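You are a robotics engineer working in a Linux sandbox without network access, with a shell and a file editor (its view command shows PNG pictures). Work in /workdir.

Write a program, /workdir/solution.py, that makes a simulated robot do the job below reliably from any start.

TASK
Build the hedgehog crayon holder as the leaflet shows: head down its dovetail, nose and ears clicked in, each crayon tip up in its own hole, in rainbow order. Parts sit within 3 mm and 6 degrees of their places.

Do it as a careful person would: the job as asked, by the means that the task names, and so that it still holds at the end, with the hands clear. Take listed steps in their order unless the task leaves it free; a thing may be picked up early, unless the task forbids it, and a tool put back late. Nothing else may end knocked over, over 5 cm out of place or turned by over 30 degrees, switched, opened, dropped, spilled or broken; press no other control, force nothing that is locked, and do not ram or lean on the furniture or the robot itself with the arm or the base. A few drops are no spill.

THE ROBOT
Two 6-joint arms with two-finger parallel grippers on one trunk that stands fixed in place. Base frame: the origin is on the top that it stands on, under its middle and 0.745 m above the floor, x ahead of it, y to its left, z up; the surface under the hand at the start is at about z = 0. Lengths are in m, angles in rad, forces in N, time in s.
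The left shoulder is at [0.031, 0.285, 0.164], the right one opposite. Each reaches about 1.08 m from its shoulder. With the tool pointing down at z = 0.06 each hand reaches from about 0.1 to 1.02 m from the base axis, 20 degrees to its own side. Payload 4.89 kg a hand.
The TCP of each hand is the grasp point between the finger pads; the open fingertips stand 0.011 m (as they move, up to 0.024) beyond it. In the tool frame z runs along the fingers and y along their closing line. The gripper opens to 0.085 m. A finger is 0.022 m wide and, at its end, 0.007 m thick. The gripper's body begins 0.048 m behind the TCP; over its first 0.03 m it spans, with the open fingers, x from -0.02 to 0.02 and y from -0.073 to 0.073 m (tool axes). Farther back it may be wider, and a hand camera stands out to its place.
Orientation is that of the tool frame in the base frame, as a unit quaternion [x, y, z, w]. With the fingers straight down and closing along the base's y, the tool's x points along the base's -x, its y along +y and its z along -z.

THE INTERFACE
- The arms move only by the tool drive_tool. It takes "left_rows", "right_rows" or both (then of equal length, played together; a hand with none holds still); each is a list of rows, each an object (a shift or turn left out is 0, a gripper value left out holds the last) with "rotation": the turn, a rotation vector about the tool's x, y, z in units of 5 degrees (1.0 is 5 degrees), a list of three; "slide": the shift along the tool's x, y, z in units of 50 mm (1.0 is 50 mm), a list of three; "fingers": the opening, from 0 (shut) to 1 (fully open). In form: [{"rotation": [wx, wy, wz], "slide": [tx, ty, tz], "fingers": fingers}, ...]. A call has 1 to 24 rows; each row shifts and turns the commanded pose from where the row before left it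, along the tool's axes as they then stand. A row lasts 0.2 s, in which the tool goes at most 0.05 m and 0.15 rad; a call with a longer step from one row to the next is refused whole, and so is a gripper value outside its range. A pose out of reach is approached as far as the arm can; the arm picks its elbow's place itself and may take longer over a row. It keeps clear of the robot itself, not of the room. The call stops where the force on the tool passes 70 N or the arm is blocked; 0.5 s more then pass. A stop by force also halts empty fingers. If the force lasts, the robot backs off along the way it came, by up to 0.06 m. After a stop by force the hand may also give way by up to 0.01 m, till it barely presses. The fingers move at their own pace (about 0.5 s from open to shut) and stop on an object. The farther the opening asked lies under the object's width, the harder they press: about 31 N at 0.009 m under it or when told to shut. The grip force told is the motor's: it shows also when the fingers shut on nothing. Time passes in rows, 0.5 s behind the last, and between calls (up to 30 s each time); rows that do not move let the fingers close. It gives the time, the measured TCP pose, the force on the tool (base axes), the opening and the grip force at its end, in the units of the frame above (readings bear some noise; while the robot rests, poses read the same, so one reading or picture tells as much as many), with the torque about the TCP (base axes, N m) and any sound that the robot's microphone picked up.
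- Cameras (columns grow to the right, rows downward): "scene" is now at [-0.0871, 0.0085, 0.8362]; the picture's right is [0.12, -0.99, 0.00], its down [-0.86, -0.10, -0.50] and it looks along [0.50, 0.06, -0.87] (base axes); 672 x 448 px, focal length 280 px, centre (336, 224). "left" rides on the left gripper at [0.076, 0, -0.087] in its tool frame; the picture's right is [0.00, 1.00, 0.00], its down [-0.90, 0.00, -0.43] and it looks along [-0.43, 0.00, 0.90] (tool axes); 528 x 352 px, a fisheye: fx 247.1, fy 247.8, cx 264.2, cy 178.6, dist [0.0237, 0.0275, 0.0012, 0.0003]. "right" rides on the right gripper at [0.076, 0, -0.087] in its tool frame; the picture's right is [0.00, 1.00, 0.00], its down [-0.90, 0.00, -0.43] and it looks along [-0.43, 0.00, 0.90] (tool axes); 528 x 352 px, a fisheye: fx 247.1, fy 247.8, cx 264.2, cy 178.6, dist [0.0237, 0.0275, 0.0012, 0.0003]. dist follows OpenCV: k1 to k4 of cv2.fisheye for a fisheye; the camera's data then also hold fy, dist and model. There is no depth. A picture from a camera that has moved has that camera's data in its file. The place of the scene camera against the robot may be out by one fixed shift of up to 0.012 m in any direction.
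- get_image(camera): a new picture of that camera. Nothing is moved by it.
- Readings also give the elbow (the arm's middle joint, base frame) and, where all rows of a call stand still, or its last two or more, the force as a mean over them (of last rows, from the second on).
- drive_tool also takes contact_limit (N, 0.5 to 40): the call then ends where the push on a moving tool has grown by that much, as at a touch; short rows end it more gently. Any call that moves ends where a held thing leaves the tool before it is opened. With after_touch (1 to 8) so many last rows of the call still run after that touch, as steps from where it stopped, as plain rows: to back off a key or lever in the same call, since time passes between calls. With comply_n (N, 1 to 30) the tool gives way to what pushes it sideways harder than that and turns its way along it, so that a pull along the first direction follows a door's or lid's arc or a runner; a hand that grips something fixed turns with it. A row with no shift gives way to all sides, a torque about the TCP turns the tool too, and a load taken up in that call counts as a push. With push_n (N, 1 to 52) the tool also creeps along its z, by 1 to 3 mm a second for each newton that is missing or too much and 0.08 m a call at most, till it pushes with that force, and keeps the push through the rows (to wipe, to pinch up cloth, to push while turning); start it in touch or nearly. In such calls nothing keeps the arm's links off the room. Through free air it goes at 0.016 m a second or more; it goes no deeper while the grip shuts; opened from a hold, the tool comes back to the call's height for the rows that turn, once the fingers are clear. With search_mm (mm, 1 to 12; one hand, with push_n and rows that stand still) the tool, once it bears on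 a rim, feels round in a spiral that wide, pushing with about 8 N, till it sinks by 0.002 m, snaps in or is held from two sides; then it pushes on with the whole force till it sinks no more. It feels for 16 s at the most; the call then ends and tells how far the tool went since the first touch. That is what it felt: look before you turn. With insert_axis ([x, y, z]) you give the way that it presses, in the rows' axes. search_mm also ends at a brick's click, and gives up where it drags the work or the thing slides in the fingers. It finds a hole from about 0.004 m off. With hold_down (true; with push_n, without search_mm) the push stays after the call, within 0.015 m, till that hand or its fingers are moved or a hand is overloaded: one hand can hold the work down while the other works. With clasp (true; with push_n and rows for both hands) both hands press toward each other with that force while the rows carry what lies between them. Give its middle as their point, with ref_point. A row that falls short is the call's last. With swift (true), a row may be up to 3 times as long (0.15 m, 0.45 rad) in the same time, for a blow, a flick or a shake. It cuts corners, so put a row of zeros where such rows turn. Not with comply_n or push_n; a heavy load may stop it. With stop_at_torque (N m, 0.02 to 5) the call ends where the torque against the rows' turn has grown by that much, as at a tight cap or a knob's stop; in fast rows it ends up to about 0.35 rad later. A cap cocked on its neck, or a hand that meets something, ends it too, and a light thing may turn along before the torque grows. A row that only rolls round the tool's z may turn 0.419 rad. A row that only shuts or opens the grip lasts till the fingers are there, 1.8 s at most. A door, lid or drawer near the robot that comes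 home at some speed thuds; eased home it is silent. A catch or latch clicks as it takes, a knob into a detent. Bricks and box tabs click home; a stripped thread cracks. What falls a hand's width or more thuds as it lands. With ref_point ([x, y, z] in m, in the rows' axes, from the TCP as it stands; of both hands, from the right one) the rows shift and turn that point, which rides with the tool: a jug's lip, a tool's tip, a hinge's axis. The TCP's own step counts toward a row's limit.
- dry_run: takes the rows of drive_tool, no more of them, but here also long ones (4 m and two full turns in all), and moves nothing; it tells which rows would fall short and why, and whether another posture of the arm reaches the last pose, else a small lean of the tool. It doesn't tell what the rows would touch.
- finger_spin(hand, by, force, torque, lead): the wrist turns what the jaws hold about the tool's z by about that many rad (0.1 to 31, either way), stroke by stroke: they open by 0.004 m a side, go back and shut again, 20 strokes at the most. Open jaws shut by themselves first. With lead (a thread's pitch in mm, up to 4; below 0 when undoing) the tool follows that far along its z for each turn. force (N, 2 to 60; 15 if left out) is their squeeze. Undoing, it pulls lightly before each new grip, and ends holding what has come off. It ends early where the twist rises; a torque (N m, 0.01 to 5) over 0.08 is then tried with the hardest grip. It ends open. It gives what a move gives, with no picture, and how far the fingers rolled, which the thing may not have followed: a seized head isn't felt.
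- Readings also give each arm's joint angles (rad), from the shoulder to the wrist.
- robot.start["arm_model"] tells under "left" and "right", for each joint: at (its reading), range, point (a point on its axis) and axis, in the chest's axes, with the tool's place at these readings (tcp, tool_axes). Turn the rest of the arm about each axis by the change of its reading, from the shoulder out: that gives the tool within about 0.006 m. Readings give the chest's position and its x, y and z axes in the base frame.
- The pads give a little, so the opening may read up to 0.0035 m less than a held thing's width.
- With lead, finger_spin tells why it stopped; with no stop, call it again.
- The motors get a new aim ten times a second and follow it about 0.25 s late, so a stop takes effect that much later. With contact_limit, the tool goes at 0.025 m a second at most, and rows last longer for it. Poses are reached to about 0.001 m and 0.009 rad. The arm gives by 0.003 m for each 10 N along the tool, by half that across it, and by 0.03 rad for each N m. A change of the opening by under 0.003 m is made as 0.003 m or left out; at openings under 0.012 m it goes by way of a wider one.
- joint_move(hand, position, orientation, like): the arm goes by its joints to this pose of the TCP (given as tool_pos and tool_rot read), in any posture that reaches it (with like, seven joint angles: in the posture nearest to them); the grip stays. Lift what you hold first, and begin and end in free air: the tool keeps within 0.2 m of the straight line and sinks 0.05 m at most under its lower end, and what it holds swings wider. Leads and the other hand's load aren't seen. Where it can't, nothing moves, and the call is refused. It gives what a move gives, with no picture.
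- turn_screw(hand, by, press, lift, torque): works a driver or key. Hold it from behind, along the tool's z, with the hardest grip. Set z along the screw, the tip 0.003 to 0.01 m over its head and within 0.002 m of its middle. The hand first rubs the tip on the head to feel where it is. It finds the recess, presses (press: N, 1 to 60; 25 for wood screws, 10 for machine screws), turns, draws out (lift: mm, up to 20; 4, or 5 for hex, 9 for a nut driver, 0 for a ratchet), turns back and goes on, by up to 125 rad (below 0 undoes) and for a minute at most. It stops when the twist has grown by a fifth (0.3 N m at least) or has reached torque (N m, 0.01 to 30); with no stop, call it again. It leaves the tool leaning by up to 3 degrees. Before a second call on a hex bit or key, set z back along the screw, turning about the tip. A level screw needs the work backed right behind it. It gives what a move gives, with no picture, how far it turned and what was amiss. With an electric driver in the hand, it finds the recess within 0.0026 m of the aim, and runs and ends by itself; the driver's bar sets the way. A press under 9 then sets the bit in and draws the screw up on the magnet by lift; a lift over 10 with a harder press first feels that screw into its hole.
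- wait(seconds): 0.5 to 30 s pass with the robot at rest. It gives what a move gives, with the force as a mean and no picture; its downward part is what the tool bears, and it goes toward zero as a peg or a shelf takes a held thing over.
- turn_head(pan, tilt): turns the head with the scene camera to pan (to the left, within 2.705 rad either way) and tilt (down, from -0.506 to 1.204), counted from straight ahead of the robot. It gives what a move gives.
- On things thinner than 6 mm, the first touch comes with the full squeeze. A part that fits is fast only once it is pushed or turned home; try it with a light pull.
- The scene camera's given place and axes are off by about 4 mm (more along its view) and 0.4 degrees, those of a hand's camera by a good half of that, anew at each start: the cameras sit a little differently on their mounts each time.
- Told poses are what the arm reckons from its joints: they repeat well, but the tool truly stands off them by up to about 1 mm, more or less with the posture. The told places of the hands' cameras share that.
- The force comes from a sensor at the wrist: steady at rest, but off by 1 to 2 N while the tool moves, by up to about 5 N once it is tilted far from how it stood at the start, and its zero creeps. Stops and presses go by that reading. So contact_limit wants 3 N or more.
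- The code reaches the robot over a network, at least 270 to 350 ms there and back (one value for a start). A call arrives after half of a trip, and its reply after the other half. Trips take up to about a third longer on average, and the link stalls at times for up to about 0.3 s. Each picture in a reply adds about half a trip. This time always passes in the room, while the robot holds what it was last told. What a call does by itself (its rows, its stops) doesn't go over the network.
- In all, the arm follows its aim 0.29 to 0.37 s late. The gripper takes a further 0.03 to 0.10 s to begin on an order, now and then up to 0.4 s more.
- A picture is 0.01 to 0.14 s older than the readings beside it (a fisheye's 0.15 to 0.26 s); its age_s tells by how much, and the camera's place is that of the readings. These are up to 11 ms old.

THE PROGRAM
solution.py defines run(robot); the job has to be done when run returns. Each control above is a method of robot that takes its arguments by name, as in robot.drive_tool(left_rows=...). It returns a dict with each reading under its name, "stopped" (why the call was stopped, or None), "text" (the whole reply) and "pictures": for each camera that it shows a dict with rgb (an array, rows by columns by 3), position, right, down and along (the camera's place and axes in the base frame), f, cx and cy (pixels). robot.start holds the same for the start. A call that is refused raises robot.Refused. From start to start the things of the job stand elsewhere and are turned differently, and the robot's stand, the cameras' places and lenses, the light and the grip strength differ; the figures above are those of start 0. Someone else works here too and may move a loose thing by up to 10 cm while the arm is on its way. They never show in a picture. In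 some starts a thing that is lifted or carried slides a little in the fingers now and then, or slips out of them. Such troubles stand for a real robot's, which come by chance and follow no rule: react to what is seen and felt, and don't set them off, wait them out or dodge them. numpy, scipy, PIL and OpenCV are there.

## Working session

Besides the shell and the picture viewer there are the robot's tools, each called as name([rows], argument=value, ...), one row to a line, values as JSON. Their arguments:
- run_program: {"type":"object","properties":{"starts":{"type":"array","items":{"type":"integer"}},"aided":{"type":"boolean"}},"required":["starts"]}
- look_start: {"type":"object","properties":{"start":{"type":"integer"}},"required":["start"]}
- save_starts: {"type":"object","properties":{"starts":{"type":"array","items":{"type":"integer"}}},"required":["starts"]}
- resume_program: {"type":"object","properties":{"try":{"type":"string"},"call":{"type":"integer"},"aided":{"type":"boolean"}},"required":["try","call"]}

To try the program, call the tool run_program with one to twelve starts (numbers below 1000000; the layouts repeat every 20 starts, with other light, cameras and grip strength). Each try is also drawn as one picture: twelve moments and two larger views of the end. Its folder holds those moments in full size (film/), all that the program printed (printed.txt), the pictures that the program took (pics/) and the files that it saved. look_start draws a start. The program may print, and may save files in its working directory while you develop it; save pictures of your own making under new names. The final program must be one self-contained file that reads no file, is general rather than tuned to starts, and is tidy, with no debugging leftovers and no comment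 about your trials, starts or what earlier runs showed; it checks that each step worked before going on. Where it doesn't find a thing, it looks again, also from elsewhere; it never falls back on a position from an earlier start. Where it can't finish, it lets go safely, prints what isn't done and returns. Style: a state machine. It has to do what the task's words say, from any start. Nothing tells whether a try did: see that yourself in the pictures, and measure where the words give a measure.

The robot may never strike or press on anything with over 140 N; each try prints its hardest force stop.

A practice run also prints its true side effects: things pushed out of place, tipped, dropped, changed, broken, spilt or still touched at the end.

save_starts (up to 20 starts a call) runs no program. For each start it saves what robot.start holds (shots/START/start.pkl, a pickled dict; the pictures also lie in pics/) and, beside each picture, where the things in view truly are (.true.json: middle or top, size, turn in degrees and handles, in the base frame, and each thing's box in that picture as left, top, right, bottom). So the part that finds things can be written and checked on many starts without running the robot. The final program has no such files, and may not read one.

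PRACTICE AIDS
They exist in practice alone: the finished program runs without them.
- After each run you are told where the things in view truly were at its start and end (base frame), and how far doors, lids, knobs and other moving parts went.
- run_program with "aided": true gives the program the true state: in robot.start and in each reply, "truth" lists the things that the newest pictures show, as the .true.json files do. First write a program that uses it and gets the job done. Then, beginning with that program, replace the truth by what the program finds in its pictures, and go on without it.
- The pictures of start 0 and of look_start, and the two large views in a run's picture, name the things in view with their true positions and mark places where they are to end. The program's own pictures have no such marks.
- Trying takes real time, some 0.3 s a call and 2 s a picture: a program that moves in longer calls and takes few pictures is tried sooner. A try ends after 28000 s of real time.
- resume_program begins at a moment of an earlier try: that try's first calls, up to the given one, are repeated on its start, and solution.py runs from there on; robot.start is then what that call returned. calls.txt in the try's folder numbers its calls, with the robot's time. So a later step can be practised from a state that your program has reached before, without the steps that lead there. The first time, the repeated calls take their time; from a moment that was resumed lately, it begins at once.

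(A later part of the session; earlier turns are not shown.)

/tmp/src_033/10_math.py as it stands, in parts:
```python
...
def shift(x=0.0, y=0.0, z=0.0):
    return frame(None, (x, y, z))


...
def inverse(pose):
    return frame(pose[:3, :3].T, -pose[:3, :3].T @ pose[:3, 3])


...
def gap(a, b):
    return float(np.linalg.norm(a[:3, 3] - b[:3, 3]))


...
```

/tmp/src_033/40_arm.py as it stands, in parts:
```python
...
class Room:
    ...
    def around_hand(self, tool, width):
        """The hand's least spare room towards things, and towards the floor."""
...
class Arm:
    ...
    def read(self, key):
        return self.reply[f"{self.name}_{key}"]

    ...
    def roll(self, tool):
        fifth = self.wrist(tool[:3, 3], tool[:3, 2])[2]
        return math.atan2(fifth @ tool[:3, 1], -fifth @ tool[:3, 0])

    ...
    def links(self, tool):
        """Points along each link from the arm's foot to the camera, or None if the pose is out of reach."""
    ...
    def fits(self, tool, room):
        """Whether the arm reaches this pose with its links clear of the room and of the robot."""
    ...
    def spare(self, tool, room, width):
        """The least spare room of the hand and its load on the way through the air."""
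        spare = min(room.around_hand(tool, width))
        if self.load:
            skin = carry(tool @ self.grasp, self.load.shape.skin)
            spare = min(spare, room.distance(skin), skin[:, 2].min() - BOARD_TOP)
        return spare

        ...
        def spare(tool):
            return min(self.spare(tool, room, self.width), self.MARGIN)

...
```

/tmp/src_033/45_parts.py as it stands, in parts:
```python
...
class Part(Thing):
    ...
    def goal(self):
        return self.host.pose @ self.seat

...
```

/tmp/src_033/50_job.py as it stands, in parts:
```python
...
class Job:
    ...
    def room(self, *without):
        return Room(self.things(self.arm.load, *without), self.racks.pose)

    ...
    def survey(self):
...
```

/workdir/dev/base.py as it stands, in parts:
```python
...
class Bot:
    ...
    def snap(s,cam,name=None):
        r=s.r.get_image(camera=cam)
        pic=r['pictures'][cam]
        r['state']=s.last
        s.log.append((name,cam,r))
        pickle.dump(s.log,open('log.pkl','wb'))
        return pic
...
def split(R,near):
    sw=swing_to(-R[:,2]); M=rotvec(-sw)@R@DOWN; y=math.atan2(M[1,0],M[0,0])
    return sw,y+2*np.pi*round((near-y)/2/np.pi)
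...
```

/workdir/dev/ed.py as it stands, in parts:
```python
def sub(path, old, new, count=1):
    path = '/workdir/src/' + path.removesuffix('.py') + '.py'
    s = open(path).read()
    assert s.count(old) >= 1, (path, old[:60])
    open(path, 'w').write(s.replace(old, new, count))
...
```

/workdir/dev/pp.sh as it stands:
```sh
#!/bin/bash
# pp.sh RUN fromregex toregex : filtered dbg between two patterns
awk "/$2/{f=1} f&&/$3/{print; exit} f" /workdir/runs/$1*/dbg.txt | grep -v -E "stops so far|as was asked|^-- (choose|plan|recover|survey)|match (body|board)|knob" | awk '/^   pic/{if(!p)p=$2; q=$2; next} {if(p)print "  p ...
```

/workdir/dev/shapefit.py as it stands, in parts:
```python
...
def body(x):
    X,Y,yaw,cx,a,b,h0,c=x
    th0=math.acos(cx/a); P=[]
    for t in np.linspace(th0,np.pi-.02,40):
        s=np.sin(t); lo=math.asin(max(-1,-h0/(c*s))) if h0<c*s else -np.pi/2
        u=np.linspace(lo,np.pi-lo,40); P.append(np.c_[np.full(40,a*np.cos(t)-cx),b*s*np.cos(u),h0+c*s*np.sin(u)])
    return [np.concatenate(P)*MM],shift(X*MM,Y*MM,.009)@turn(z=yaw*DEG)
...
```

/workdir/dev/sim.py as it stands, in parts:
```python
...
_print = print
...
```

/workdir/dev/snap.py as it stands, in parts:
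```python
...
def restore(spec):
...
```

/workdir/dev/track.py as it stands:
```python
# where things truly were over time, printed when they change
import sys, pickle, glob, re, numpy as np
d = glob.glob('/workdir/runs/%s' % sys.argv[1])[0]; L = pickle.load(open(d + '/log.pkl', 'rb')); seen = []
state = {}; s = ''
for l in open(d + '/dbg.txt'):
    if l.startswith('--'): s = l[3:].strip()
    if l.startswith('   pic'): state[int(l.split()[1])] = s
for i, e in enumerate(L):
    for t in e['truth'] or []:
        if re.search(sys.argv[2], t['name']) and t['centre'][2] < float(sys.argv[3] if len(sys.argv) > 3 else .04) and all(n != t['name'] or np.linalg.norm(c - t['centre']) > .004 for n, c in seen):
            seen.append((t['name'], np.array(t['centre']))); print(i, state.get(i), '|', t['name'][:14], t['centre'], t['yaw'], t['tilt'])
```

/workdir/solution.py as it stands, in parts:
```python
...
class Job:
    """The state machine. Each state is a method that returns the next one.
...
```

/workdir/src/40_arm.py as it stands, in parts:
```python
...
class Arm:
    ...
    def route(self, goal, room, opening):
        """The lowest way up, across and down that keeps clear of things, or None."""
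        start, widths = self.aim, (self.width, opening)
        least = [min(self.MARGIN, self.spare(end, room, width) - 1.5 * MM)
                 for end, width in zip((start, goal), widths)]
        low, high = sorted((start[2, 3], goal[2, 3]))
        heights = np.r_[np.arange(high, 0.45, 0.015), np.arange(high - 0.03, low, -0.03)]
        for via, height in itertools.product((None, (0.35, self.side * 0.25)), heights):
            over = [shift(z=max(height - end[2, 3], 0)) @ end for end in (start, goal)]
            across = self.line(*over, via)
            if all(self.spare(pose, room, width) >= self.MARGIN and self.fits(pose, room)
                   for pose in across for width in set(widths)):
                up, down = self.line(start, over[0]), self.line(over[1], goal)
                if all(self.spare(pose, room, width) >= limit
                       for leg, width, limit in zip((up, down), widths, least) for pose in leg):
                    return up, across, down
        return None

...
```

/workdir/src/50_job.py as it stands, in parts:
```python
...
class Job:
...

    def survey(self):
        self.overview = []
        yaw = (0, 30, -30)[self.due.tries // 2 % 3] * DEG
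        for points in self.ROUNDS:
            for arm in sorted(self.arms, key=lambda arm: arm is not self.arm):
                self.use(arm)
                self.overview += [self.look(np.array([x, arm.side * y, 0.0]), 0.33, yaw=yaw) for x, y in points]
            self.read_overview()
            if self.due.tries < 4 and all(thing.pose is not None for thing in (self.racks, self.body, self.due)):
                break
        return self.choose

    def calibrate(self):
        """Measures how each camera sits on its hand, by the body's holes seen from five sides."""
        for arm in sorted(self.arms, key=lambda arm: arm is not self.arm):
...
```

```bash
cd /workdir; cat dev/snap.py; cat dev/tail.py; cat dev/m_drop.py; tail -3 runs/033_start94/calls.txt | cut -c1-300; sed -n 529,540p runs/033_start94/dbg.txt; ls runs/033_start94 runs/033_start94/pics | tail -22
```

```text
# kinematic replay from a logged state:  snap.py RUN:call[:state] ...
exec(open('/workdir/dev/sim.py').read().split("if __name__ ==")[0])
def restore(spec):
    global JOB
    run, call, *st = spec.split(':')
    S = [pickle.loads(s) for s in pickle.load(open(glob.glob('/workdir/runs/%s*/snaps.pkl' % run)[0], 'rb'))]
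    s = [s for s in S if s['call'] == int(call) and (not st or s['state'] == st[0])][0]
    LOG.clear(); JOB = j = Sim(Fake(0)); T = {t.name: t for t in (j.racks, j.leaflet, j.body, *j.parts)}
    for n, d in s['things'].items(): vars(T[n]).update(d)
    for a, d in zip(j.arms, s['arms']):
        vars(a).update(d); a.load = T.get(d['load']); a.drive([{'fingers': s['hold']['width'] / FULL_OPENING if a.load else 1}])
        if a.name == s['arm']: j.arm = a
    j.due, j.part = T[s['due']], T[s['part']]; vars(j).update(s['job']); j.due.tries = 1
    if s['hold']: j.hold = Hold(np.eye(4), (0, 0, 0), 0); vars(j.hold).update(s['hold'])
    j.truth = {n: t.pose for n, t in T.items()}
    for p in j.parts[:j.parts.index(j.due)]:
        if not p.home: p.home, p.pose = True, p.goal
    return j, getattr(j, s['state'])
def events():
    ev = []
    for l in LOG:
        w = l.split()
        if l.startswith('!!'): ev.append('<' + l[3:].replace('The hedgehog is built.', 'OK')[:45] + '>')
        elif w[0] == '--' and w[1] in ('set_aside', 'put_back', 'line_up'): ev.append({'line_up': '', 'set_aside': 'a:', 'put_back': 'BACK:'}[w[1]] + ''.join(x[:2] for x in w[2:-2]) + w[-2][0].upper())
    return ' '.join(ev)
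def replay(spec):
    global RESUME
    j, state = restore(spec); RESUME = lambda j: state; j.TRIES = 5; t = time.process_time(); j.run()
    return '%s cpu %d %s' % (spec, time.process_time() - t, events())
if __name__ == '__main__':
    from multiprocessing import Pool
    with Pool(2) as p:
        for l in p.imap(replay, sys.argv[1:]): _print(l[:330], flush=True)


# ======== development logging
import pickle, traceback, time as _time
np.set_printoptions(suppress=True, linewidth=200)
_OUT = []
def _mid(t): return carry(t.pose, (t.shape.skin.min(axis=0) + t.shape.skin.max(axis=0)) / 2)
def _truth_of(thing, truth):
    key = {'left ear': ' ear', 'right ear': ' ear'}.get(thing.name, thing.name)
    c = [t for t in truth or [] if key in t['name']]
    return min(c, key=lambda t: np.linalg.norm(t['centre'] - thing.middle)) if c else None
def DBG(*a, thing=None, views=None):
    a = list(a)
    if thing is not None:
        a.append((_mid(thing) / MM).round(1)); a.append('yaw %.1f' % (heading(thing.pose[:3, 0 if thing.shape.spots else 2]) / DEG))
        t = _truth_of(thing, _LOG.log[-1]['truth'])
        if t: a += ['err', ((_mid(thing) - t['centre']) / MM).round(1), 'T', t['yaw'], t['tilt']]
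        _LOG.fits.append((len(_LOG.log) - 1, thing.name, thing.pose.copy(), [getattr(v, 'index', None) for v in views]))
    _OUT.append(' '.join(str(x) for x in a))
_SNAPS = []; _RESUME = None
def SNAP(j, state):
    N = lambda t: t and t.name
    _OUT[-1] += ' #%d' % _LOG.n
    _SNAPS.append(pickle.dumps(dict(call=_LOG.n, state=state.__name__, arm=j.arm.name, due=j.due.name, part=j.part.name,
        hold=j.hold and vars(j.hold), job={k: v for k, v in vars(j).items() if k in ('spin', 'seat_spin', 'origin', 'fitting', 'misses')},
        arms=[dict({k: getattr(a, k) for k in ('aim', 'mount', 'calibrated', 'grasp', 'snapped')}, load=N(a.load)) for a in j.arms],
        things={t.name: {k: v for k, v in vars(t).items() if k in ('pose', 'sunk', 'leeway', 'placed', 'pressed', 'home', 'reviewed', 'tries')} for t in (j.racks, j.leaflet, j.body, *j.parts)})))
def RESUME(j):
    if not _RESUME: return None
    s = pickle.loads(_RESUME); T = {t.name: t for t in (j.racks, j.leaflet, j.body, *j.parts)}
    for n, d in s['things'].items(): vars(T[n]).update(d)
    for p in j.parts:
        if p.home: p.host.spots = [x for x in p.host.spots if x is not p.spot]
    for a, d in zip(j.arms, s['arms']):
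        vars(a).update(d); a.load = T.get(d['load'])
        if a.name == s['arm']: j.arm = a
    j.due, j.part = T[s['due']], T[s['part']]; vars(j).update(s['job'])
    if s['hold']: j.hold = Hold(np.eye(4), (0, 0, 0), 0); vars(j.hold).update(s['hold'])
    _LOG.n = s['call']; _LOG.log.append(dict(truth=None))
    return getattr(j, s['state'])
class Log:
    def __init__(s, robot): s.r = robot; s.Refused = robot.Refused; s.start = robot.start; s.log = []; s.fits = []; s.state = robot.start; s.n = 0
    def drive_tool(s, **k):
        s.state = r = s.r.drive_tool(**k); s.n += 1
        for l in r['text'].split('\n'):
            if not l.startswith(('time', 'left_', 'right_', 'chest', 'head pan', 'left joints', 'right joints')) and not l.endswith(': touch'): _OUT.append('   >> %d %s' % (s.n, l[:150]))
        return r
    def dry_run(s, **k):
        s.n += 1; r = s.r.dry_run(**k)
        if 'every row' not in r['text']: _OUT.append('   >> dry ' + r['text'][:120])
        return r
    def wait(s, **k):
        s.n += 1; return s.r.wait(**k)
    def get_image(s, camera):
        r = s.r.get_image(camera=camera); s.n += 1
        s.log.append(dict(tag=None, hand=camera, pic=r['pictures'][camera], truth=r.get('truth'), state={k: v for k, v in s.state.items() if k not in ('pictures', 'truth', 'text')}))
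        _OUT.append('   pic %d (call %d)' % (len(s.log) - 1, s.n)); return r
_picture = Arm.picture
def _pic(self):
    v = _picture(self); v.index = len(_LOG.log) - 1; _LOG.log[-1].update(mount=self.mount.copy(), things=[(t.name, t.pose.copy()) for t in _JOB.things()], grasp=self.grasp if self.load else None); return v
Arm.picture = _pic
_print = print
def print(*a):
    _OUT.append('!! ' + ' '.join(map(str, a)))
    if a[0].startswith(('The hedgehog', 'Not done')): _print(a[0][:40], sum(l.startswith('!!') for l in _OUT) - 1, 'troubles')
def run(robot):
    global _LOG, _JOB
    if _RESUME: robot.start.setdefault('arm_model', START['arm_model']); robot.start.setdefault('chest position', [0, 0, 0.164])
    _LOG = Log(robot); t0 = _time.process_time()
    try:
        _JOB = Job(_LOG); _JOB.run()
    except BaseException:
        _OUT.append(traceback.format_exc()); _print(traceback.format_exc()[-600:])
    finally:
        _OUT.append('cpu %.0f calls %d' % (_time.process_time() - t0, _LOG.n))
        open('dbg.txt', 'w').write('\n'.join(_OUT) + '\n'); pickle.dump(_LOG.log, open('log.pkl', 'wb')); pickle.dump(_SNAPS, open('snaps.pkl', 'wb')); pickle.dump(_LOG.fits, open('fits.pkl', 'wb'))

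# ---- test mode: lets go of each part once in mid-carry
import random
_rng = random.Random(); _DROPS = {}
_P = dict(head=0.8, peg=0.7, crayon=0.45)
_travel = Arm.travel
def _travel2(self, *a, **k):
    self.travelling = True
    try: return _travel(self, *a, **k)
    finally: self.travelling = False
Arm.travel = _travel2
_glide = Arm.glide
def _glide2(self, rows):
    p = self.load
    if not _DROPS: _rng.seed(float(_JOB.body.pose[0, 3]) if _JOB.body.pose is not None else 0)
    if p and getattr(self, 'travelling', 0) and p.name not in _DROPS and len(rows) > 3:
        _DROPS[p.name] = _rng.random() < _P[type(p).__name__.lower()]
        if _DROPS[p.name]:
            i = _rng.randrange(min(len(rows), 24)); rows = rows[:i + 2]; rows[i]['fingers'] = min(1, (self.width + 0.012) / FULL_OPENING)
            self.load = None; self.drive(rows + [{}]); self.aim = self.pose
            DBG('DROP', p.name, (self.pose @ self.grasp)[:3, 3].round(3))
            raise Trouble('test drop')
    _glide(self, rows)
Arm.glide = _glide2
_choose = Job.choose
_run = Job.run
def _run2(self):
    self.TRIES = 7; self.skipped = []
    state = self.begin
    while True:
        while state and self.due.tries < self.TRIES:
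            DBG('--', state.__name__, self.part.name, self.arm.name, round(self.arm.reply['time']))
            SNAP(self, state)
            try: state = state()
            except (Trouble, self.robot.Refused) as trouble:
                print(f"{self.part.name}: {trouble}"); self.due.tries += 1; state = self.recover
        if not state: break
        DBG('GAVE UP', self.due.name); self.skipped += [self.due] + (self.pegs if self.due is self.head else [])
        if self.arm.load: self.withdraw()
        self.due.tries = 0; state = self.survey
        rest = [p for p in self.parts if not p.home and p not in self.skipped]
        if not rest: break
        self.due = self.part = rest[0]
    self.withdraw()
    print("Not done: " + ", ".join(p.name for p in self.parts if not p.home))
Job.run = _run2
def choose(self):
    todo = [p for p in self.parts if not p.home and p not in self.skipped]
    if not todo: return None if self.skipped else self.review
    parts = self.parts; self.parts = [p for p in parts if p not in self.skipped]
    try: return _choose(self)
    finally: self.parts = parts
Job.choose = choose
693 1796.5 s drive_tool
694 1798.0 s drive_tool
695 1800.0 s drive_tool
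  settled blue [300.6 -76.7  16. ] yaw 143.4 err [-0.4  0.3 -0. ] T -127.0 90
-- choose blue right 1721 #685
-- plan blue right 1721 #685
-- approach blue right 1752 #687
   pic 145 (call 688)
  match blue 0.88 col 0.01 [300.2 -76.9  16. ] yaw 143.9 err [-0.8  0.1 -0. ] T -127.0 90
-- take blue right 1752 #688
  width 13.4 err [-0.56  0.2  -0.08]
-- set_aside blue right 1763 #692
!! blue: there is no free spot to lay it down
-- recover blue right 1763 #692
-- put_back blue right 1763 #692
707_right.json
707_right.png
711_right.json
711_right.png
714_right.json
714_right.png
719_left.json
719_left.png
722_left.json
722_left.png
725_left.json
725_left.png
728_left.json
728_left.png
734_right.json
734_right.png
737_right.json
737_right.png
741_right.json
741_right.png
745_right.json
745_right.png
```

```bash
cd /workdir; cat > dev/t94.py <<'E'
exec(open('/workdir/dev/snap.py').read().split("def events")[0])
j, st = restore('033_start94:692:set_aside')
arm = j.arm; room = j.room()
np.set_printoptions(suppress=True, precision=3)
_print(arm.aim, arm.roll(arm.aim), arm.fits(arm.aim, room), arm.spare(arm.aim, room, arm.width))
_print('origin tool', j.origin @ inverse(arm.grasp))
for z in np.arange(0, 0.3, 0.02):
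    t = shift(z=z) @ arm.aim
    _print(round(z, 2), arm.fits(t, room), np.round(room.around_hand(t, arm.width), 4), round(arm.spare(t, room, arm.width), 4), arm.links(t) is None)
_print('body', j.body.pose)
for p in j.parts: _print(p.name, p.home, p.middle)
E
python dev/t94.py; python dev/ov.py 033_start94 blue 400 1 145
```

```text
[[ 0.648 -0.58   0.493  0.251]
 [-0.581 -0.796 -0.173 -0.049]
 [ 0.492 -0.174 -0.853  0.069]
 [ 0.     0.     0.     1.   ]] -1.4187611408632974 False 0.02291243144068664
origin tool [[ 0.65  -0.58   0.491  0.271]
 [-0.581 -0.796 -0.172 -0.061]
 [ 0.491 -0.174 -0.854  0.039]
 [ 0.     0.     0.     1.   ]]
0.0 False [0.023 0.031] 0.0229 False
0.02 False [0.027 0.051] 0.0272 False
0.04 False [0.029 0.071] 0.0291 False
0.06 False [0.036 0.091] 0.0357 False
0.08 False [0.047 0.111] 0.0452 False
0.1 False [0.062 0.131] 0.0567 False
0.12 False [0.1   0.151] 0.0701 False
0.14 False [0.1   0.171] 0.0861 False
0.16 False [0.1   0.191] 0.1 False
0.18 False [0.1   0.211] 0.1 False
0.2 False [0.1   0.231] 0.1 False
0.22 False [0.1   0.251] 0.1 False
0.24 False [0.1   0.271] 0.1 False
0.26 False [0.1   0.291] 0.1 False
0.28 False [0.1   0.311] 0.1 False
body [[ 0.001 -1.     0.     0.315]
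 [ 1.     0.001  0.     0.093]
 [ 0.     0.     1.     0.009]
 [ 0.     0.     0.     1.   ]]
head True [0.315 0.114 0.026]
nose True [0.315 0.149 0.029]
left ear True [0.301 0.104 0.052]
right ear True [0.329 0.104 0.052]
pink True [ 0.335 -0.031  0.067]
purple True [ 0.337 -0.     0.079]
blue False [ 0.281 -0.066  0.045]
teal False [ 0.26  -0.245  0.039]
green False [ 0.259 -0.106  0.052]
yellow False [ 0.359 -0.244  0.052]
orange False [ 0.259 -0.198  0.052]
red False [ 0.359 -0.152  0.052]
```

```bash
cd /workdir; dev/pp.sh 033_start95 'DROP head' 'GAVE UP' 170 | head -70; python dev/track.py 033_start95 head | head -20
```

```text
DROP head [ 0.369 -0.082  0.102]
!! head: test drop
  pics 23-30
  toppled [ 0.485 -0.001  0.009] 0.48 [ 0.87 -0.32  0.37]
-- inspect head right 299 #125
  pics 31-33
  toppled [ 0.487 -0.018  0.009] 0.59 [-0.4  -0.36 -0.84]
  settle 0.64 0.32 True [-0.41 -0.35 -0.85] [504.7 -18.4  26.3]
  settled head [500.6 -14.6  21.3] yaw 123.7 err [-0.4  0.4 -0.7] T -55.0 145
-- approach head right 382 #137
  pics 34-34
  match head 0.41  [501.2 -14.   21.2] yaw 124.1 err [ 0.2  1.  -0.8] T -55.0 145
-- take head right 382 #138
  width 42.4 err [ 0.18  0.34 -0.25]
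!! head: the fingers did not close on it as planned
  pics 35-42
  toppled [0.406 0.104 0.009] 0.17 [-0.35 -0.93  0.13]
  pics 43-56
  toppled [0.405 0.101 0.009] 0.16 [ 0.99  0.02 -0.1 ]
!! head: it is not found
  pics 57-64
  toppled [0.406 0.101 0.009] 0.15 [-0.37 -0.93  0.05]
  pics 65-78
  toppled [0.406 0.101 0.009] 0.17 [-0.24 -0.96 -0.12]
!! head: it is not found
  pics 79-86
  toppled [0.406 0.101 0.009] 0.16 [ 1.    0.06 -0.02]
  pics 87-100
  toppled [0.406 0.101 0.009] 0.16 [-0.25 -0.96 -0.14]
!! head: it is not found
  pics 101-108
  match head 0.00  [606.6 147.9  29. ] yaw 54.0 err [100.6 175.9   4. ] T -43.0 90
  toppled [0.488 0.001 0.009] 0.37 [ 0.47 -0.62 -0.63]
  pics 109-122
  toppled [0.406 0.101 0.009] 0.11 [-0.29  0.96  0.05]
!! head: it is not found
GAVE UP head
0 survey head left 11 #4 | hedgehog head [0.403, 0.199, 0.029] -105.0 0
23 survey head left 254 #98 | hedgehog head [0.501, -0.015, 0.022] -55.0 145
35 survey head right 394 #143 | hedgehog head [0.506, -0.028, 0.025] -43.0 90
```

```bash
cd /workdir; cat src/30_find.py; cat dev/crop.py; python dev/crop.py 033_start95 0.506 -0.028 0.025 140 2 34 35 36 39 40 41
```

```text
# ---------------------------------------------------------------- searching the pictures

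class Chart:
    """A level grid onto which views are redrawn, so that they can be searched together."""

    CELL = 1.25 * MM

    def __init__(self, sights, middle, half):
        cells = np.ceil(2 * np.broadcast_to(half, 2) / self.CELL).astype(int)
        self.grid = np.asarray(middle)[:2] - half + self.CELL * np.moveaxis(np.indices(cells), 0, -1)
        self.sights = sights

    def points(self, height):
        return np.dstack([self.grid, np.broadcast_to(height, self.grid.shape[:2])])

    def votes(self, height, sights):
        """In how many of the sights' masks each cell lies at this height."""
        points = self.points(height)
        return np.float32(sum(inside(mask, view.project(points)) for view, mask in sights))

    def peak(self, layer):
        """The middle of the layer's largest patch."""
        layer = cv2.GaussianBlur(np.float32(layer), (0, 0), 0.02 / self.CELL)
        return self.grid[np.unravel_index(layer.argmax(), layer.shape)]

    def layer(self, height, measure):
        """A measure of the colours at this height; near and steep views count most."""
        points = self.points(height)
        total, weights = 0.0, 3.0
        for view, mask in self.sights:
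            pixels = view.project(points)
            ray = points - view.eye
            weight = inside(mask, pixels) * ray[..., 2] ** 2 / np.sum(ray ** 2, axis=-1) ** 2
            total += weight * measure(view.colours(pixels))
            weights += weight
        return (total / weights).astype(np.float32)

    def search(self, probes, yaws, floor, least, allowed=True):
        """The pose on the floor at which the probes (layer, x, y) have their highest mean."""
        best, pose = least, None
        for yaw in yaws:
            offsets = carry(turn(z=yaw), [(x, y, 0) for _, x, y in probes]) / self.CELL
            total = sum(slid(layer, *offset[:2]) for (layer, _, _), offset in zip(probes, offsets))
            total = np.where(allowed, total / len(probes), -np.inf)
            cell = np.unravel_index(total.argmax(), total.shape)
            if total[cell] > best:
                best, pose = total[cell], shift(*self.grid[cell], floor) @ turn(z=yaw)
        return pose


def slid(layer, rows, columns):
    return cv2.warpAffine(layer, np.array([[1.0, 0, -columns], [0, 1.0, -rows]]), layer.shape[::-1],
                          flags=cv2.INTER_NEAREST)


def coolness(colours):
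    """High on the mat and on paper, low on wood."""
    blurred = cv2.GaussianBlur(colours, (0, 0), 1.5)
    return np.clip((blurred[..., 2] + 5) / (blurred[..., 0] + 5), 0.6, 1.0) - 0.8


def darkness(radius, powers, most):
    """A measure, up to `most`, of how much darker a disc is than nearly all of the ring around it.

    The powers of red, green and blue say what counts as dark.
    """
    cells = radius / Chart.CELL

    def measure(colours):
        grey = np.exp(np.log(cv2.GaussianBlur(colours, (0, 0), 0.7).clip(0) + 10) @ np.float32(powers))
        core, soft = (cv2.GaussianBlur(grey, (0, 0), cells * share) for share in (0.5, 0.25))
        ring = np.sort([slid(soft, 1.7 * cells * math.cos(a), 1.7 * cells * math.sin(a))
                        for a in np.arange(8) * math.pi / 4], axis=0)[2]
        return np.clip(1 - core / (ring + 1e-3), 0, most)
    return measure


def search_board(chart):
    cool = chart.layer(BOARD_TOP / 2, coolness)
    probes = []
    for layer, half in ((cool, BOARD_HALF - 4 * MM), (-cool, BOARD_HALF + 4 * MM)):
        for along, side in itertools.product(np.linspace(-0.9, 0.9, 7), (1, -1)):
            probes += [(layer, *(half * (along, side))), (layer, *(half * (side, along)))]
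    return chart.search(probes, np.arange(-15, 16) * DEG, BOARD_TOP, 0.04)


def search_leaflet(chart, board):
    """The leaflet's foot is a pale edge on the table beyond the board."""
    cool = chart.layer(0.0, coolness)
    probes = [(sign * cool, sign * 4 * MM, y * MM) for y in range(-200, 201, 40) for sign in (1, -1)]
    probes += [(-cool, 6 * MM, side * y * MM) for y in (216, 230, 250) for side in (1, -1)]
    beyond = (chart.grid - board[:2, 3]) @ board[:2, 0] - BOARD_HALF[0]
    return chart.search(probes, np.arange(-15, 16) * DEG, 0.0, 0.04, (beyond > 0.005) & (beyond < 0.15))


def search_spots(chart, spots):
    """The pose on the board of the thing that has these dark spots."""
    layers, probes = {}, []
    for (x, y, z), _, radius in spots:
        key = (round(z / (4 * MM)), radius)
        if key not in layers:
            layers[key] = chart.layer(BOARD_TOP + z, darkness(radius, (1, 0, 0), 0.5))
        probes.append((layers[key], x, y))
    return chart.search(probes, np.arange(0, 360, 3) * DEG, BOARD_TOP, 0.18)


def search_wood(chart, board):
    """The middle of the largest patch of bare wood on the board."""
    local = carry(inverse(board), chart.points(BOARD_TOP))
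    on_board = np.all(np.abs(local[..., :2]) < BOARD_HALF - 10 * MM, axis=-1)
    return np.r_[chart.peak((chart.layer(BOARD_TOP + 0.025, coolness) < -0.04) & on_board), BOARD_TOP]


def search_knobs(chart, room, blanks):
    """Places on the floor that look like a peg's knob; those that have drawn a blank come later."""
    height = cv2.GaussianBlur(room.floor(chart.points(0.0)), (0, 0), 8) + KNOB_RADIUS
    layer = cv2.GaussianBlur(chart.layer(height, darkness(KNOB_RADIUS, (-1.5, 2.5, 0), 1.0)), (0, 0), 1.5)
    peaks = (layer == cv2.dilate(layer, np.ones((9, 9), np.uint8))) & (layer > 0.16)
    knobs = chart.points(height)[peaks]
    failures = np.sum(cdist(knobs, np.reshape(blanks, (-1, 3))) < 0.015, axis=1)
    return knobs[np.argsort(-layer[peaks] * 0.7 ** failures)]


def colour_error(colours, name):
    """How far hue and saturation are from those of this crayon, the more so if another one's are nearer."""
    colours = np.asarray(colours, np.float32)
    hsv = cv2.cvtColor(colours.clip(1).reshape(-1, 1, 3), cv2.COLOR_RGB2HSV).reshape(colours.shape)
    seen = hsv[..., 1] * np.exp(1j * DEG * hsv[..., 0])
    errors = {crayon: np.abs(seen - (0.5 if crayon == "pink" else 0.8) * np.exp(1j * DEG * hue))
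              for crayon, hue in CRAYON_HUES.items()}
    return 3 * errors[name] - 2 * np.min(list(errors.values()), axis=0)


def colour_at(points, sights):
    """The usual colour that is seen at these points."""
    samples = [np.zeros((1, 3))]
    for view, mask in sights:
        pixels = view.project(points)
        samples.append(view.colours(pixels)[inside(mask, pixels)])
    return np.median(np.concatenate(samples), axis=0)


def search_colour(chart, name):
    """For each slope, the pose of a rod from the floor up that most views show in a crayon's colour."""
    sights = [(view, mask * (colour_error(view.image, name) < 0.25)) for view, mask in chart.sights]
    near = Chart(sights, chart.peak(sum(chart.votes(z, sights) ** 2 for z in (0.012, 0.035, 0.06))), 0.1)
    lengths, poses = np.linspace(0.004, 0.084, 9), []
    for height, slope in itertools.product((0.013, 0.029), np.arange(0, 91, 15) * DEG):
        probes = [(near.votes(height + s * math.sin(slope), sights), s * math.cos(slope), 0) for s in lengths]
        pose = near.search(probes, np.arange(0, 360, 6) * DEG, height, 0.7)
        if pose is not None:
            poses.append(pose @ turn(y=math.pi / 2 - slope))
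    return poses
# crop.py RUN x y z size scale idx...
exec(open('/workdir/dev/h.py').read())
d = glob.glob('/workdir/runs/%s*' % sys.argv[1])[0]; P = np.array(list(map(float, sys.argv[2:5]))); N = int(sys.argv[5]); S = int(sys.argv[6])
L = pickle.load(open(d + '/log.pkl', 'rb')); ims = []
for i in map(int, sys.argv[7:]):
    e = L[i]; v = mkview(e, e['mount'])
    c = np.clip(v.project(P).round().astype(int) - N // 2, 0, (528 - N, 352 - N))
    ims.append(cv2.resize(e['pic']['rgb'][c[1]:c[1] + N, c[0]:c[0] + N], None, fx=S, fy=S, interpolation=cv2.INTER_CUBIC))
k = max(1, 1300 // (N * S))
while len(ims) > k and len(ims) % k: ims.append(ims[0] * 0)
cv2.imwrite('/workdir/v/a.png', np.vstack([np.hstack(ims[i:i + k]) for i in range(0, len(ims), k)])[..., ::-1])
```

View /workdir/v/a.png

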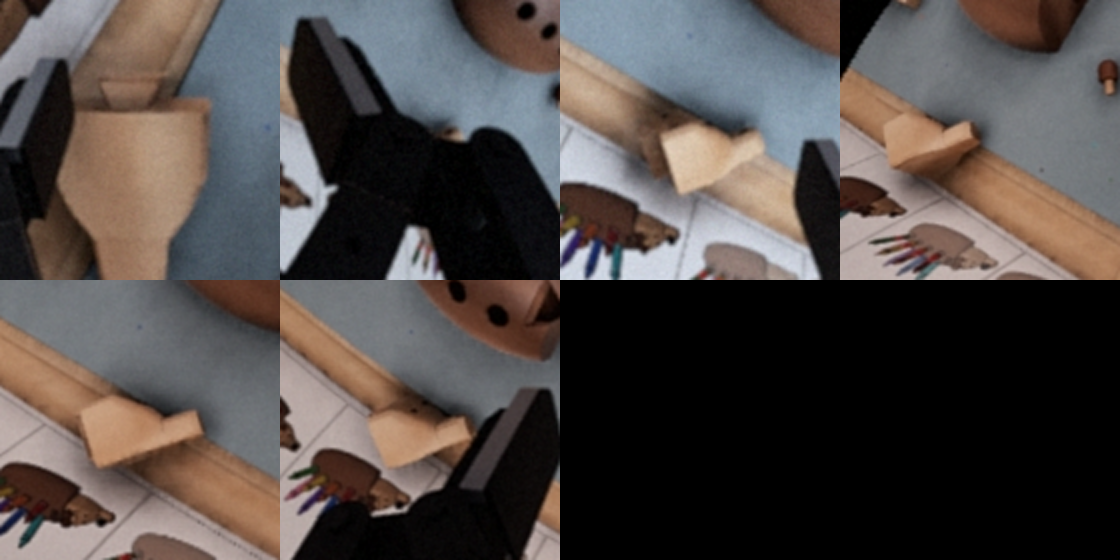

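```bash
cd /workdir; ls dev; cat build.sh; cat dev/ed.py; grep -l _RESUME dev/*; cat src/45_parts.py
```

```text
ba1.pkl
ba1.py
base.py
collect.py
crop.py
d.sh
e1.py
e2.py
e3.py
e4.py
e5.py
e6.py
e7.py
e8.py
e9.py
ed.py
geo.py
h.py
leaf.py
m2.py
m_drop.py
m_pinch.py
mont.py
mounts.pkl
o1.py
o10.py
o11.py
o12.py
o13.py
o14.py
o15.py
o16.py
o17.py
o18.py
o19.py
o2.py
o20.py
o21.py
o22.py
o23.py
o24.py
o25.py
o26.py
o3.py
o4.py
o5.py
o6.py
o7.py
o8.py
o9.py
ov.py
pp.sh
res.py
s.py
s2.py
sf2.py
sh.py
shapefit.py
show.py
sim.py
sim2.py
snap.py
start0.py
t1.py
t2.py
t3.py
t4.py
t5.py
t6.py
t7.py
t8.py
t9.py
t94.py
tail.py
track.py
vis0.py
x1.py
x1r.py
x2.py
x3.py
x3r.py
x4.py
x5.py
x_reach.py
#!/bin/bash
cd /workdir
if [ "$1" = final ]; then cat src/*.py | grep -v '# DBG$' > solution.py; else cat src/*.py dev/tail.py > solution.py; fi
python -m py_compile solution.py && wc -l solution.py
def sub(path, old, new, count=1):
    path = '/workdir/src/' + path.removesuffix('.py') + '.py'
    s = open(path).read()
    assert s.count(old) >= 1, (path, old[:60])
    open(path, 'w').write(s.replace(old, new, count))
def between(path, a, b, new):
    path = '/workdir/src/' + path.removesuffix('.py') + '.py'
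    s = open(path).read()
    i = s.index(a); j = s.index(b, i) if b else len(s)
    open(path, 'w').write(s[:i] + new + s[j:])
dev/res.py
dev/tail.py


# ---------------------------------------------------------------- the parts

BOTTOM, TOP, BACK, FLANK = (0, 0, -1), (0, 0, 1), (-1, 0, 0), (1, 0, 0)


class Hold:
    """A way to hold a part: the tool's pose in its frame, and the widths open and shut.

    It is given by the tool's attitude and the place of the fingertips' edge, in millimetres.
    """

    def __init__(self, attitude, edge, opening, width=14):
        self.opening, self.width = opening * MM, width * MM
        self.pose = shift(*np.multiply(edge, MM)) @ attitude @ shift(z=-fingertip(self.width))


def leaning(lean, flip=0):
    """The attitude of a hand that leans from a part's z and closes along its y."""
    return hand(0, -lean * DEG) @ turn(z=flip * DEG)


def all_round(closing, point, depth, opening, width):
    """Holds across two parallel faces of the head from all sides, the fingertips `depth` beyond the point."""
    attitudes = [closing @ leaning(lean, flip) for lean in range(0, 360, 15) for flip in (0, 180)]
    holds = [Hold(attitude, point + depth * attitude[:3, 2], opening, width) for attitude in attitudes]
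    head = Room([Thing("head", HEAD, np.eye(4))], None)
    return [hold for hold in holds if head.around_hand(hold.pose, hold.opening)[0] > 1 * MM]


def pinches(points, opening, leans=(90, 70, 110, 50, 130), depths=(5.5,), rolls=(0,), bearings=(0,), sides=(0,)):
    """Holds from above at these points along a round part that lies on its flank.

    The fingertips reach `depths` under its axis, and close at `bearings` from straight across.
    """
    holds = []
    for point, lean, depth, roll, bearing, side in itertools.product(points, leans, depths, rolls, bearings, sides):
        about, slant = turn(z=roll * DEG) @ turn(x=bearing * DEG), math.cos(lean * DEG)
        edge = carry(about, (depth - 11 * abs(slant), 0, side - 10 * slant)) + (0, 0, point)
        holds += [Hold(about @ leaning(lean, flip), edge, opening) for flip in (0, 180)]
    return holds


def cramped_pinches(points):
    return pinches(points, 20, (90, 75, 105, 60, 120, 45, 135), (5.5, 3), (0, 10, -10))


# Shut fingers behind a thing that is to be pushed along x.
NUDGES = [Hold(attitude, carry(attitude, (11 * bool(pitch), 0, 0)) + (-14, 0, height), 0, 0)
          for height, pitch, yaw in itertools.product((3, 6, 10), (0, 25, 45), range(0, 360, 90))
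          for attitude in [hand(yaw * DEG, pitch * DEG)]]


def around(step, stretch, count):
    """Offsets from an expected place, the nearest first; errors along x are `stretch` times as likely."""
    grid = itertools.product(range(-4, 5), repeat=2)
    return step * MM * np.array(sorted(grid, key=lambda p: math.hypot(p[0], stretch * p[1]))[:count])


class Part(Thing):
    """A loose piece and where it belongs: at `seat` in its host, which it leaves along the seat's z."""

    fitting_holds = ()    # holds from which it can be put into its seat
    moving_holds = ()     # holds that only serve to lay it down elsewhere
    last_resorts = []     # further sets of those, each less sure than the one before
    rests = [FLANK]       # the sides that it can lie on, the handiest first
    # Ways to lay it down: the side that is put down, and the one that it comes to lie on.
    lays = [((1, 0, tilt), FLANK) for tilt in (0, 0.3, -0.3)]
    spins = np.array([0, 1, -1, 2, -2, 3, -3, 4, -4, 5, -5, 6]) * 30 * DEG    # turns that change nothing
    entry = 0.0           # the height above the seat at which it meets its host
    caught = 0.0          # the height under which it stays in when it is let go
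    standoff = 0.0        # how far above the entry it is lined up
    lead_in = (0, 0)      # the offset at which it comes down to the entry
    offsets = ()          # the offsets at which it is then tried
    wriggle = 0.0         # the radius on which it is rubbed round where it sticks at the entry
    way_out = 0.0         # how far the opened hand backs off
    seated_to = -1.0      # its z under which it is hidden once it is seated
    top = None            # where to press it
    slack = None          # its leeway in the fingers
    play = None           # its leeway in the seat
    clicks = False
    bearing = 17.5 * DEG  # how far off the fingers' line the camera sees well while it is held

    def __init__(self, name, shape, host, seat, spot=None):
        super().__init__(name, shape)
        self.host, self.seat, self.spot = host, seat, spot
        self.leeway = None
        self.placed = self.pressed = self.home = self.reviewed = False
        self.tries = 0

    @property
    def goal(self):
        return self.host.pose @ self.seat

    def resting(self, place, attitude, side):
        """The pose nearest to this attitude in which it lies at this place with this side down."""
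        attitude = frame(attitude[:3, :3])
        pose = turn(*-swing(-carry(attitude, unit(side)))) @ attitude @ shift(*-self.shape.middle)
        return shift(*place) @ shift(z=-carry(pose, np.concatenate(self.shape.lumps))[:, 2].min()) @ pose

    def side_down(self):
        return min(self.rests, key=lambda side: self.pose[2, :3] @ unit(side))

    def may_be_fitted(self):
        """Only from lying flat on its handiest side is its place in the fingers known well enough."""
        return self.pose[2, :3] @ self.rests[0] < -0.9999

    def can_lay(self, side, grasp, opening):
        """Whether a hand with this grasp can put that side down on the board."""
        tool = self.resting(BOARD_TOP * UP, np.eye(4), side) @ inverse(grasp)
        return tool[2, 2] < -0.55 and BARE_BOARD.around_hand(tool, opening)[1] > -1 * MM

    def turning_holds(self, side):
        """For each way to lay it down that is a step on from lying on this side, the holds that allow it."""
        handier = self.rests[:min(self.rests.index(side), 2)]
        return [[hold for hold in self.moving_holds if self.can_lay(first, inverse(hold.pose), hold.opening)]
                for first, last in self.lays if last in handier]


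class Head(Part):
    """Its back is laid against the body before it goes down, as the dovetail is widest there."""

    fitting_holds = [Hold(leaning(0, 180), (14, 0, z), opening, 54)
                     for z in (8.5, 13.5, 17.5) for opening in (72, 64)]
    moving_holds = sum((all_round(*faces) for faces in (
        (turn(), (12, 0, 20), 10, 68, 54), (turn(), (12, 0, 20), 2, 62, 54), (turn(), (5, 0, 20), 6, 62, 54),
        (turn(), (21, 0, 20), 6, 62, 54), (turn(), (56, 0, 9), 5, 33, 23),
        (turn(z=90 * DEG), (28, 0, 12), 7, 85, 76),
        (turn(x=90 * DEG), (10, 0, 20), 10, 54, 40), (turn(x=90 * DEG), (10, 0, 20), 0, 48, 40))), [])
    rests = [BOTTOM, BACK, (0.51, 0, 0.86), (0.02, 0, 1), *mirrored([(0.38, 0.93, 0), (0, 1, 0), (-0.85, 0.53, 0)])]
    propped = [(-0.87, 0, -0.5), (-0.5, 0, -0.87), (-0.7, 0, 0.7), *mirrored([(0, 0.7, -0.7), (0, 0.7, 0.7)])]
    lays = ([((math.tan(tilt * DEG), 0, -1), BOTTOM) for tilt in (0, 15, -15, 30, -30, 42, 54)]
            + [((-1, y, 0), BACK) for y in (0, 0.2, -0.2)] + [(side, side) for side in rests[2:]])
    spins = [0.0]
    entry, caught, standoff, way_out = 41.5 * MM, 24 * MM, 18 * MM, 45 * MM
    lead_in = (3 * MM, 0)
    offsets = [(-1.4 * MM, y * MM) for y in (0, 1, -1, 2, -2)]
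    top = (10 * MM, 0, 40 * MM)
    slack, play = (2, 0.5, 2, 0, 2, 0.5), (2, 2, 0, 0, 0, 2)
    bearing = 0.0


class Peg(Part):
    fitting_holds = [Hold(leaning(35), (-3.3, 0, 1.7), opening) for opening in (28, 22)]
    moving_holds = pinches((6, 11, 1), 28) + pinches((6, 11, 1), 20)
    last_resorts = [cramped_pinches((6, 11, 1, 14, -2)),
                    pinches([2.5], 33, [90], (5.5, 3), (0, 10, -10), (90, 75, -75), (0, 6, -6)),
                    pinches([3], 26, bearings=(30, -30, 15, -15), depths=(5.5, 3), sides=(0, 6, -6))]
    rests = [FLANK, TOP]
    entry, caught, standoff, way_out = STEM_LENGTH, 9 * MM, 20 * MM, 25 * MM
    offsets, wriggle = around(1.6, 1.6, 11), 1 * MM
    seated_to, top = -1.5 * MM, (0, 0, KNOB_LENGTH)
    slack, play = (0, 0.3, 2, 0, 0, 0), (0.3, 0.3, 0.1, 0, 0, 0)
    clicks = True

    def is_seen(self, score, sights):
        return score > (0.62 if self.sunk == self.seated_to else 0.5)

    def may_look(self, redness):
        """The nose is black and the ears are brown; from afar, the wood nearby blurs into both."""
        return redness < 0.31 if self.name == "nose" else redness > 0.22


class Crayon(Part):
    fitting_holds = [Hold(leaning(0), (0, 0, 46), 32), Hold(leaning(0), (0, 0, 52), 24)] + [
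        Hold(leaning(lean), (5.5 - 11 * math.cos(lean * DEG), 0, 52), opening)
        for lean in (45, 55) for opening in (30, 22)]
    moving_holds = pinches((42, 55, 28, 68, 14), 30) + pinches((42, 55, 28, 68, 14, 4), 20)
    last_resorts = [cramped_pinches((42, 51, 33, 60, 24, 69, 15, 77, 6, -3))]
    rests = [FLANK, BOTTOM]
    entry, caught, standoff, way_out = HOLE_DEPTH, 10 * MM, 50 * MM, 55 * MM
    offsets, wriggle = around(1.8, 1.3, 11), 1.2 * MM
    seated_to, top = HOLE_DEPTH, (0, 0, CRAYON_LENGTH)
    slack, play = (0.7, 0.3, 1.5, 0.2, 0.5, 0), (1, 1, 1, 2, 2, 0)

    def colour_error(self, sights):
        return colour_error(colour_at(carry(self.pose, np.outer(np.linspace(0.03, 0.08, 12), UP)), sights), self.name)

    def likeness(self, colours):
        return np.clip(2 - colour_error(colours, self.name) / 0.35, 0.1, 1)

    def is_seen(self, score, sights):
        return score > 0.35 and self.colour_error(sights) < 0.33

    def may_be_fitted(self):
        return True


def kit(body):
    """The parts in the leaflet's order."""
    head = Head("head", HEAD, body, shift(-0.5 * MM))
    parts = [head] + [Peg(name, PEG, head, shift(*spot[0]) @ turn(z=math.pi), spot)
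                      for name, spot in zip(PEG_HOLES, head.spots)]
    for (colour, side, hole), spot in zip(CRAYON_PLAN, body.spots):
        axis = unit([-math.tan(CRAYON_HOLES[hole][3] * DEG), side * math.tan(HOLE_SPLAY), 1])
        seat = shift(*spot[0]) @ turn(*swing(axis)) @ turn(z=math.pi) @ shift(z=-HOLE_DEPTH)
        parts.append(Crayon(colour, CRAYON, body, seat, spot))
    return parts
```

```bash
cd /workdir; cat dev/res.py; python - <<'E'
exec(open('dev/ed.py').read())
sub('40_arm', '''        low, high = sorted((start[2, 3], goal[2, 3]))
''', '''        grace = 0.0 if self.fits(start, room) else 0.05    # to get out of a corner that it has stepped into
        low, high = sorted((start[2, 3], goal[2, 3]))
''')
sub('40_arm', '''            if all(self.spare(pose, room, width) >= self.MARGIN and self.fits(pose, room)
                   for pose in across for width in set(widths)):
''', '''            if all(self.spare(pose, room, width) >= self.MARGIN
                   and (gap(pose, over[0]) < grace or self.fits(pose, room))
                   for pose in across for width in set(widths)):
''')
sub('50_job', '''    def survey(self):
        self.overview = []
''', '''    def survey(self):
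        """Looks the table over; a part that does not show is to be sought close up where it was last seen."""
        self.overview, last_seen = [], self.due.pose
''')
sub('50_job', '''                break
        return self.choose

    def calibrate''', '''                break
        if self.due.pose is None and not self.due.placed:
            self.due.pose = last_seen
        return self.choose

    def calibrate''')
E
./build.sh; python dev/snap.py 033_start94:692:set_aside
```

```text
# res.py RUN CALL [state]: build solution.py to resume from that snapshot
import sys, glob, pickle, os
d = glob.glob('/workdir/runs/%s*' % sys.argv[1])[0]
S = [s for s in pickle.load(open(d + '/snaps.pkl', 'rb')) if pickle.loads(s)['call'] == int(sys.argv[2]) and pickle.loads(s)['state'] in (sys.argv[3:] or [pickle.loads(s)['state']])]
os.system('/workdir/build.sh')
m = pickle.load(open('/workdir/shots/%d/start.pkl' % (int(d.split('start')[1]) % 20), 'rb'))['arm_model']
open('/workdir/solution.py', 'a').write('START = %r\n_RESUME = %r\n' % ({'arm_model': m}, S[0]))
print(pickle.loads(S[0])['state'])
1880 solution.py
033_start94:692:set_aside cpu 12 a:blR blL a:teR teL grR yeR orR reR <OK>
```

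```bash
cd /workdir; grep -n "^-- " runs/033_start95/dbg.txt | sed -n 18,30p; python dev/res.py 033_start95 143 survey; cat >> solution.py <<'E'
_accept = Job.accept
def accept(self):
    _accept(self); return None
Job.accept = accept
Job.TRIES = 7
E
```

```text
64:-- approach head left 239 #91
67:-- take head left 239 #92
69:-- line_up head left 248 #96
72:-- recover head left 254 #98
73:-- survey head left 254 #98
88:-- choose head right 299 #125
89:-- plan head right 299 #125
90:-- inspect head right 299 #125
97:-- choose head right 347 #135
98:-- plan head right 347 #135
99:-- approach head right 382 #137
102:-- take head right 382 #138
105:-- recover head right 390 #141
1880 solution.py
survey
```

resume_program(try="033_start95", call=143, aided=true)

```text
start 95: the program ran to its end; ended at 1139 s after 301 calls; force stops 0; side effects: none; picture: runs/034_start95/film.png
truly, at the start (base frame, m): hedgehog head middle [0.403, 0.199, 0.029], turned -105.0 degrees; red jumbo crayon middle [0.41, -0.202, 0.053], turned -90.0 degrees; orange jumbo crayon middle [0.31, -0.248, 0.053], turned -90.0 degrees; yellow jumbo crayon middle [0.41, -0.294, 0.053], turned -90.0 degrees; green jumbo crayon middle [0.31, -0.156, 0.053], turned -90.0 degrees; teal jumbo crayon middle [0.31, -0.294, 0.053], turned -90.0 degrees; blue jumbo crayon middle [0.41, -0.248, 0.053], turned -90.0 degrees; purple jumbo crayon middle [0.31, -0.202, 0.053], turned -90.0 degrees; pink jumbo crayon middle [0.41, -0.156, 0.053], turned -90.0 degrees; hedgehog nose middle [0.368, 0.28, 0.016], turned -92.0 degrees; hedgehog ear middle [0.417, 0.064, 0.016], turned 169.0 degrees; hedgehog ear middle [0.411, 0.101, 0.016], turned -138.0 degrees; hedgehog leaflet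 middle [0.64, -0.006, 0.133], turned -91.0 degrees; hedgehog body middle [0.365, -0.029, 0.038], turned -90.0 degrees; hedgehog kit board middle [0.345, 0.0, 0.013], turned -90.0 degrees
truly, at the end (base frame, m): hedgehog head middle [0.506, -0.028, 0.025], turned -43.0 degrees; red jumbo crayon middle [0.406, -0.203, 0.053], turned -90.0 degrees; orange jumbo crayon middle [0.306, -0.249, 0.053], turned -90.0 degrees; yellow jumbo crayon middle [0.406, -0.295, 0.053], turned -90.0 degrees; green jumbo crayon middle [0.306, -0.157, 0.053], turned -90.0 degrees; teal jumbo crayon middle [0.306, -0.295, 0.053], turned -90.0 degrees; blue jumbo crayon middle [0.406, -0.249, 0.053], turned -90.0 degrees; purple jumbo crayon middle [0.306, -0.203, 0.053], turned -90.0 degrees; pink jumbo crayon middle [0.406, -0.157, 0.053], turned -90.0 degrees; hedgehog nose middle [0.367, 0.279, 0.017], turned -4.0 degrees; hedgehog ear middle [0.289, 0.086, 0.017], turned -31.0 degrees; hedgehog ear middle [0.409, 0.1, 0.017], turned -51.0 degrees
Not done: head, nose, left ear, right ea 4 troubles
```

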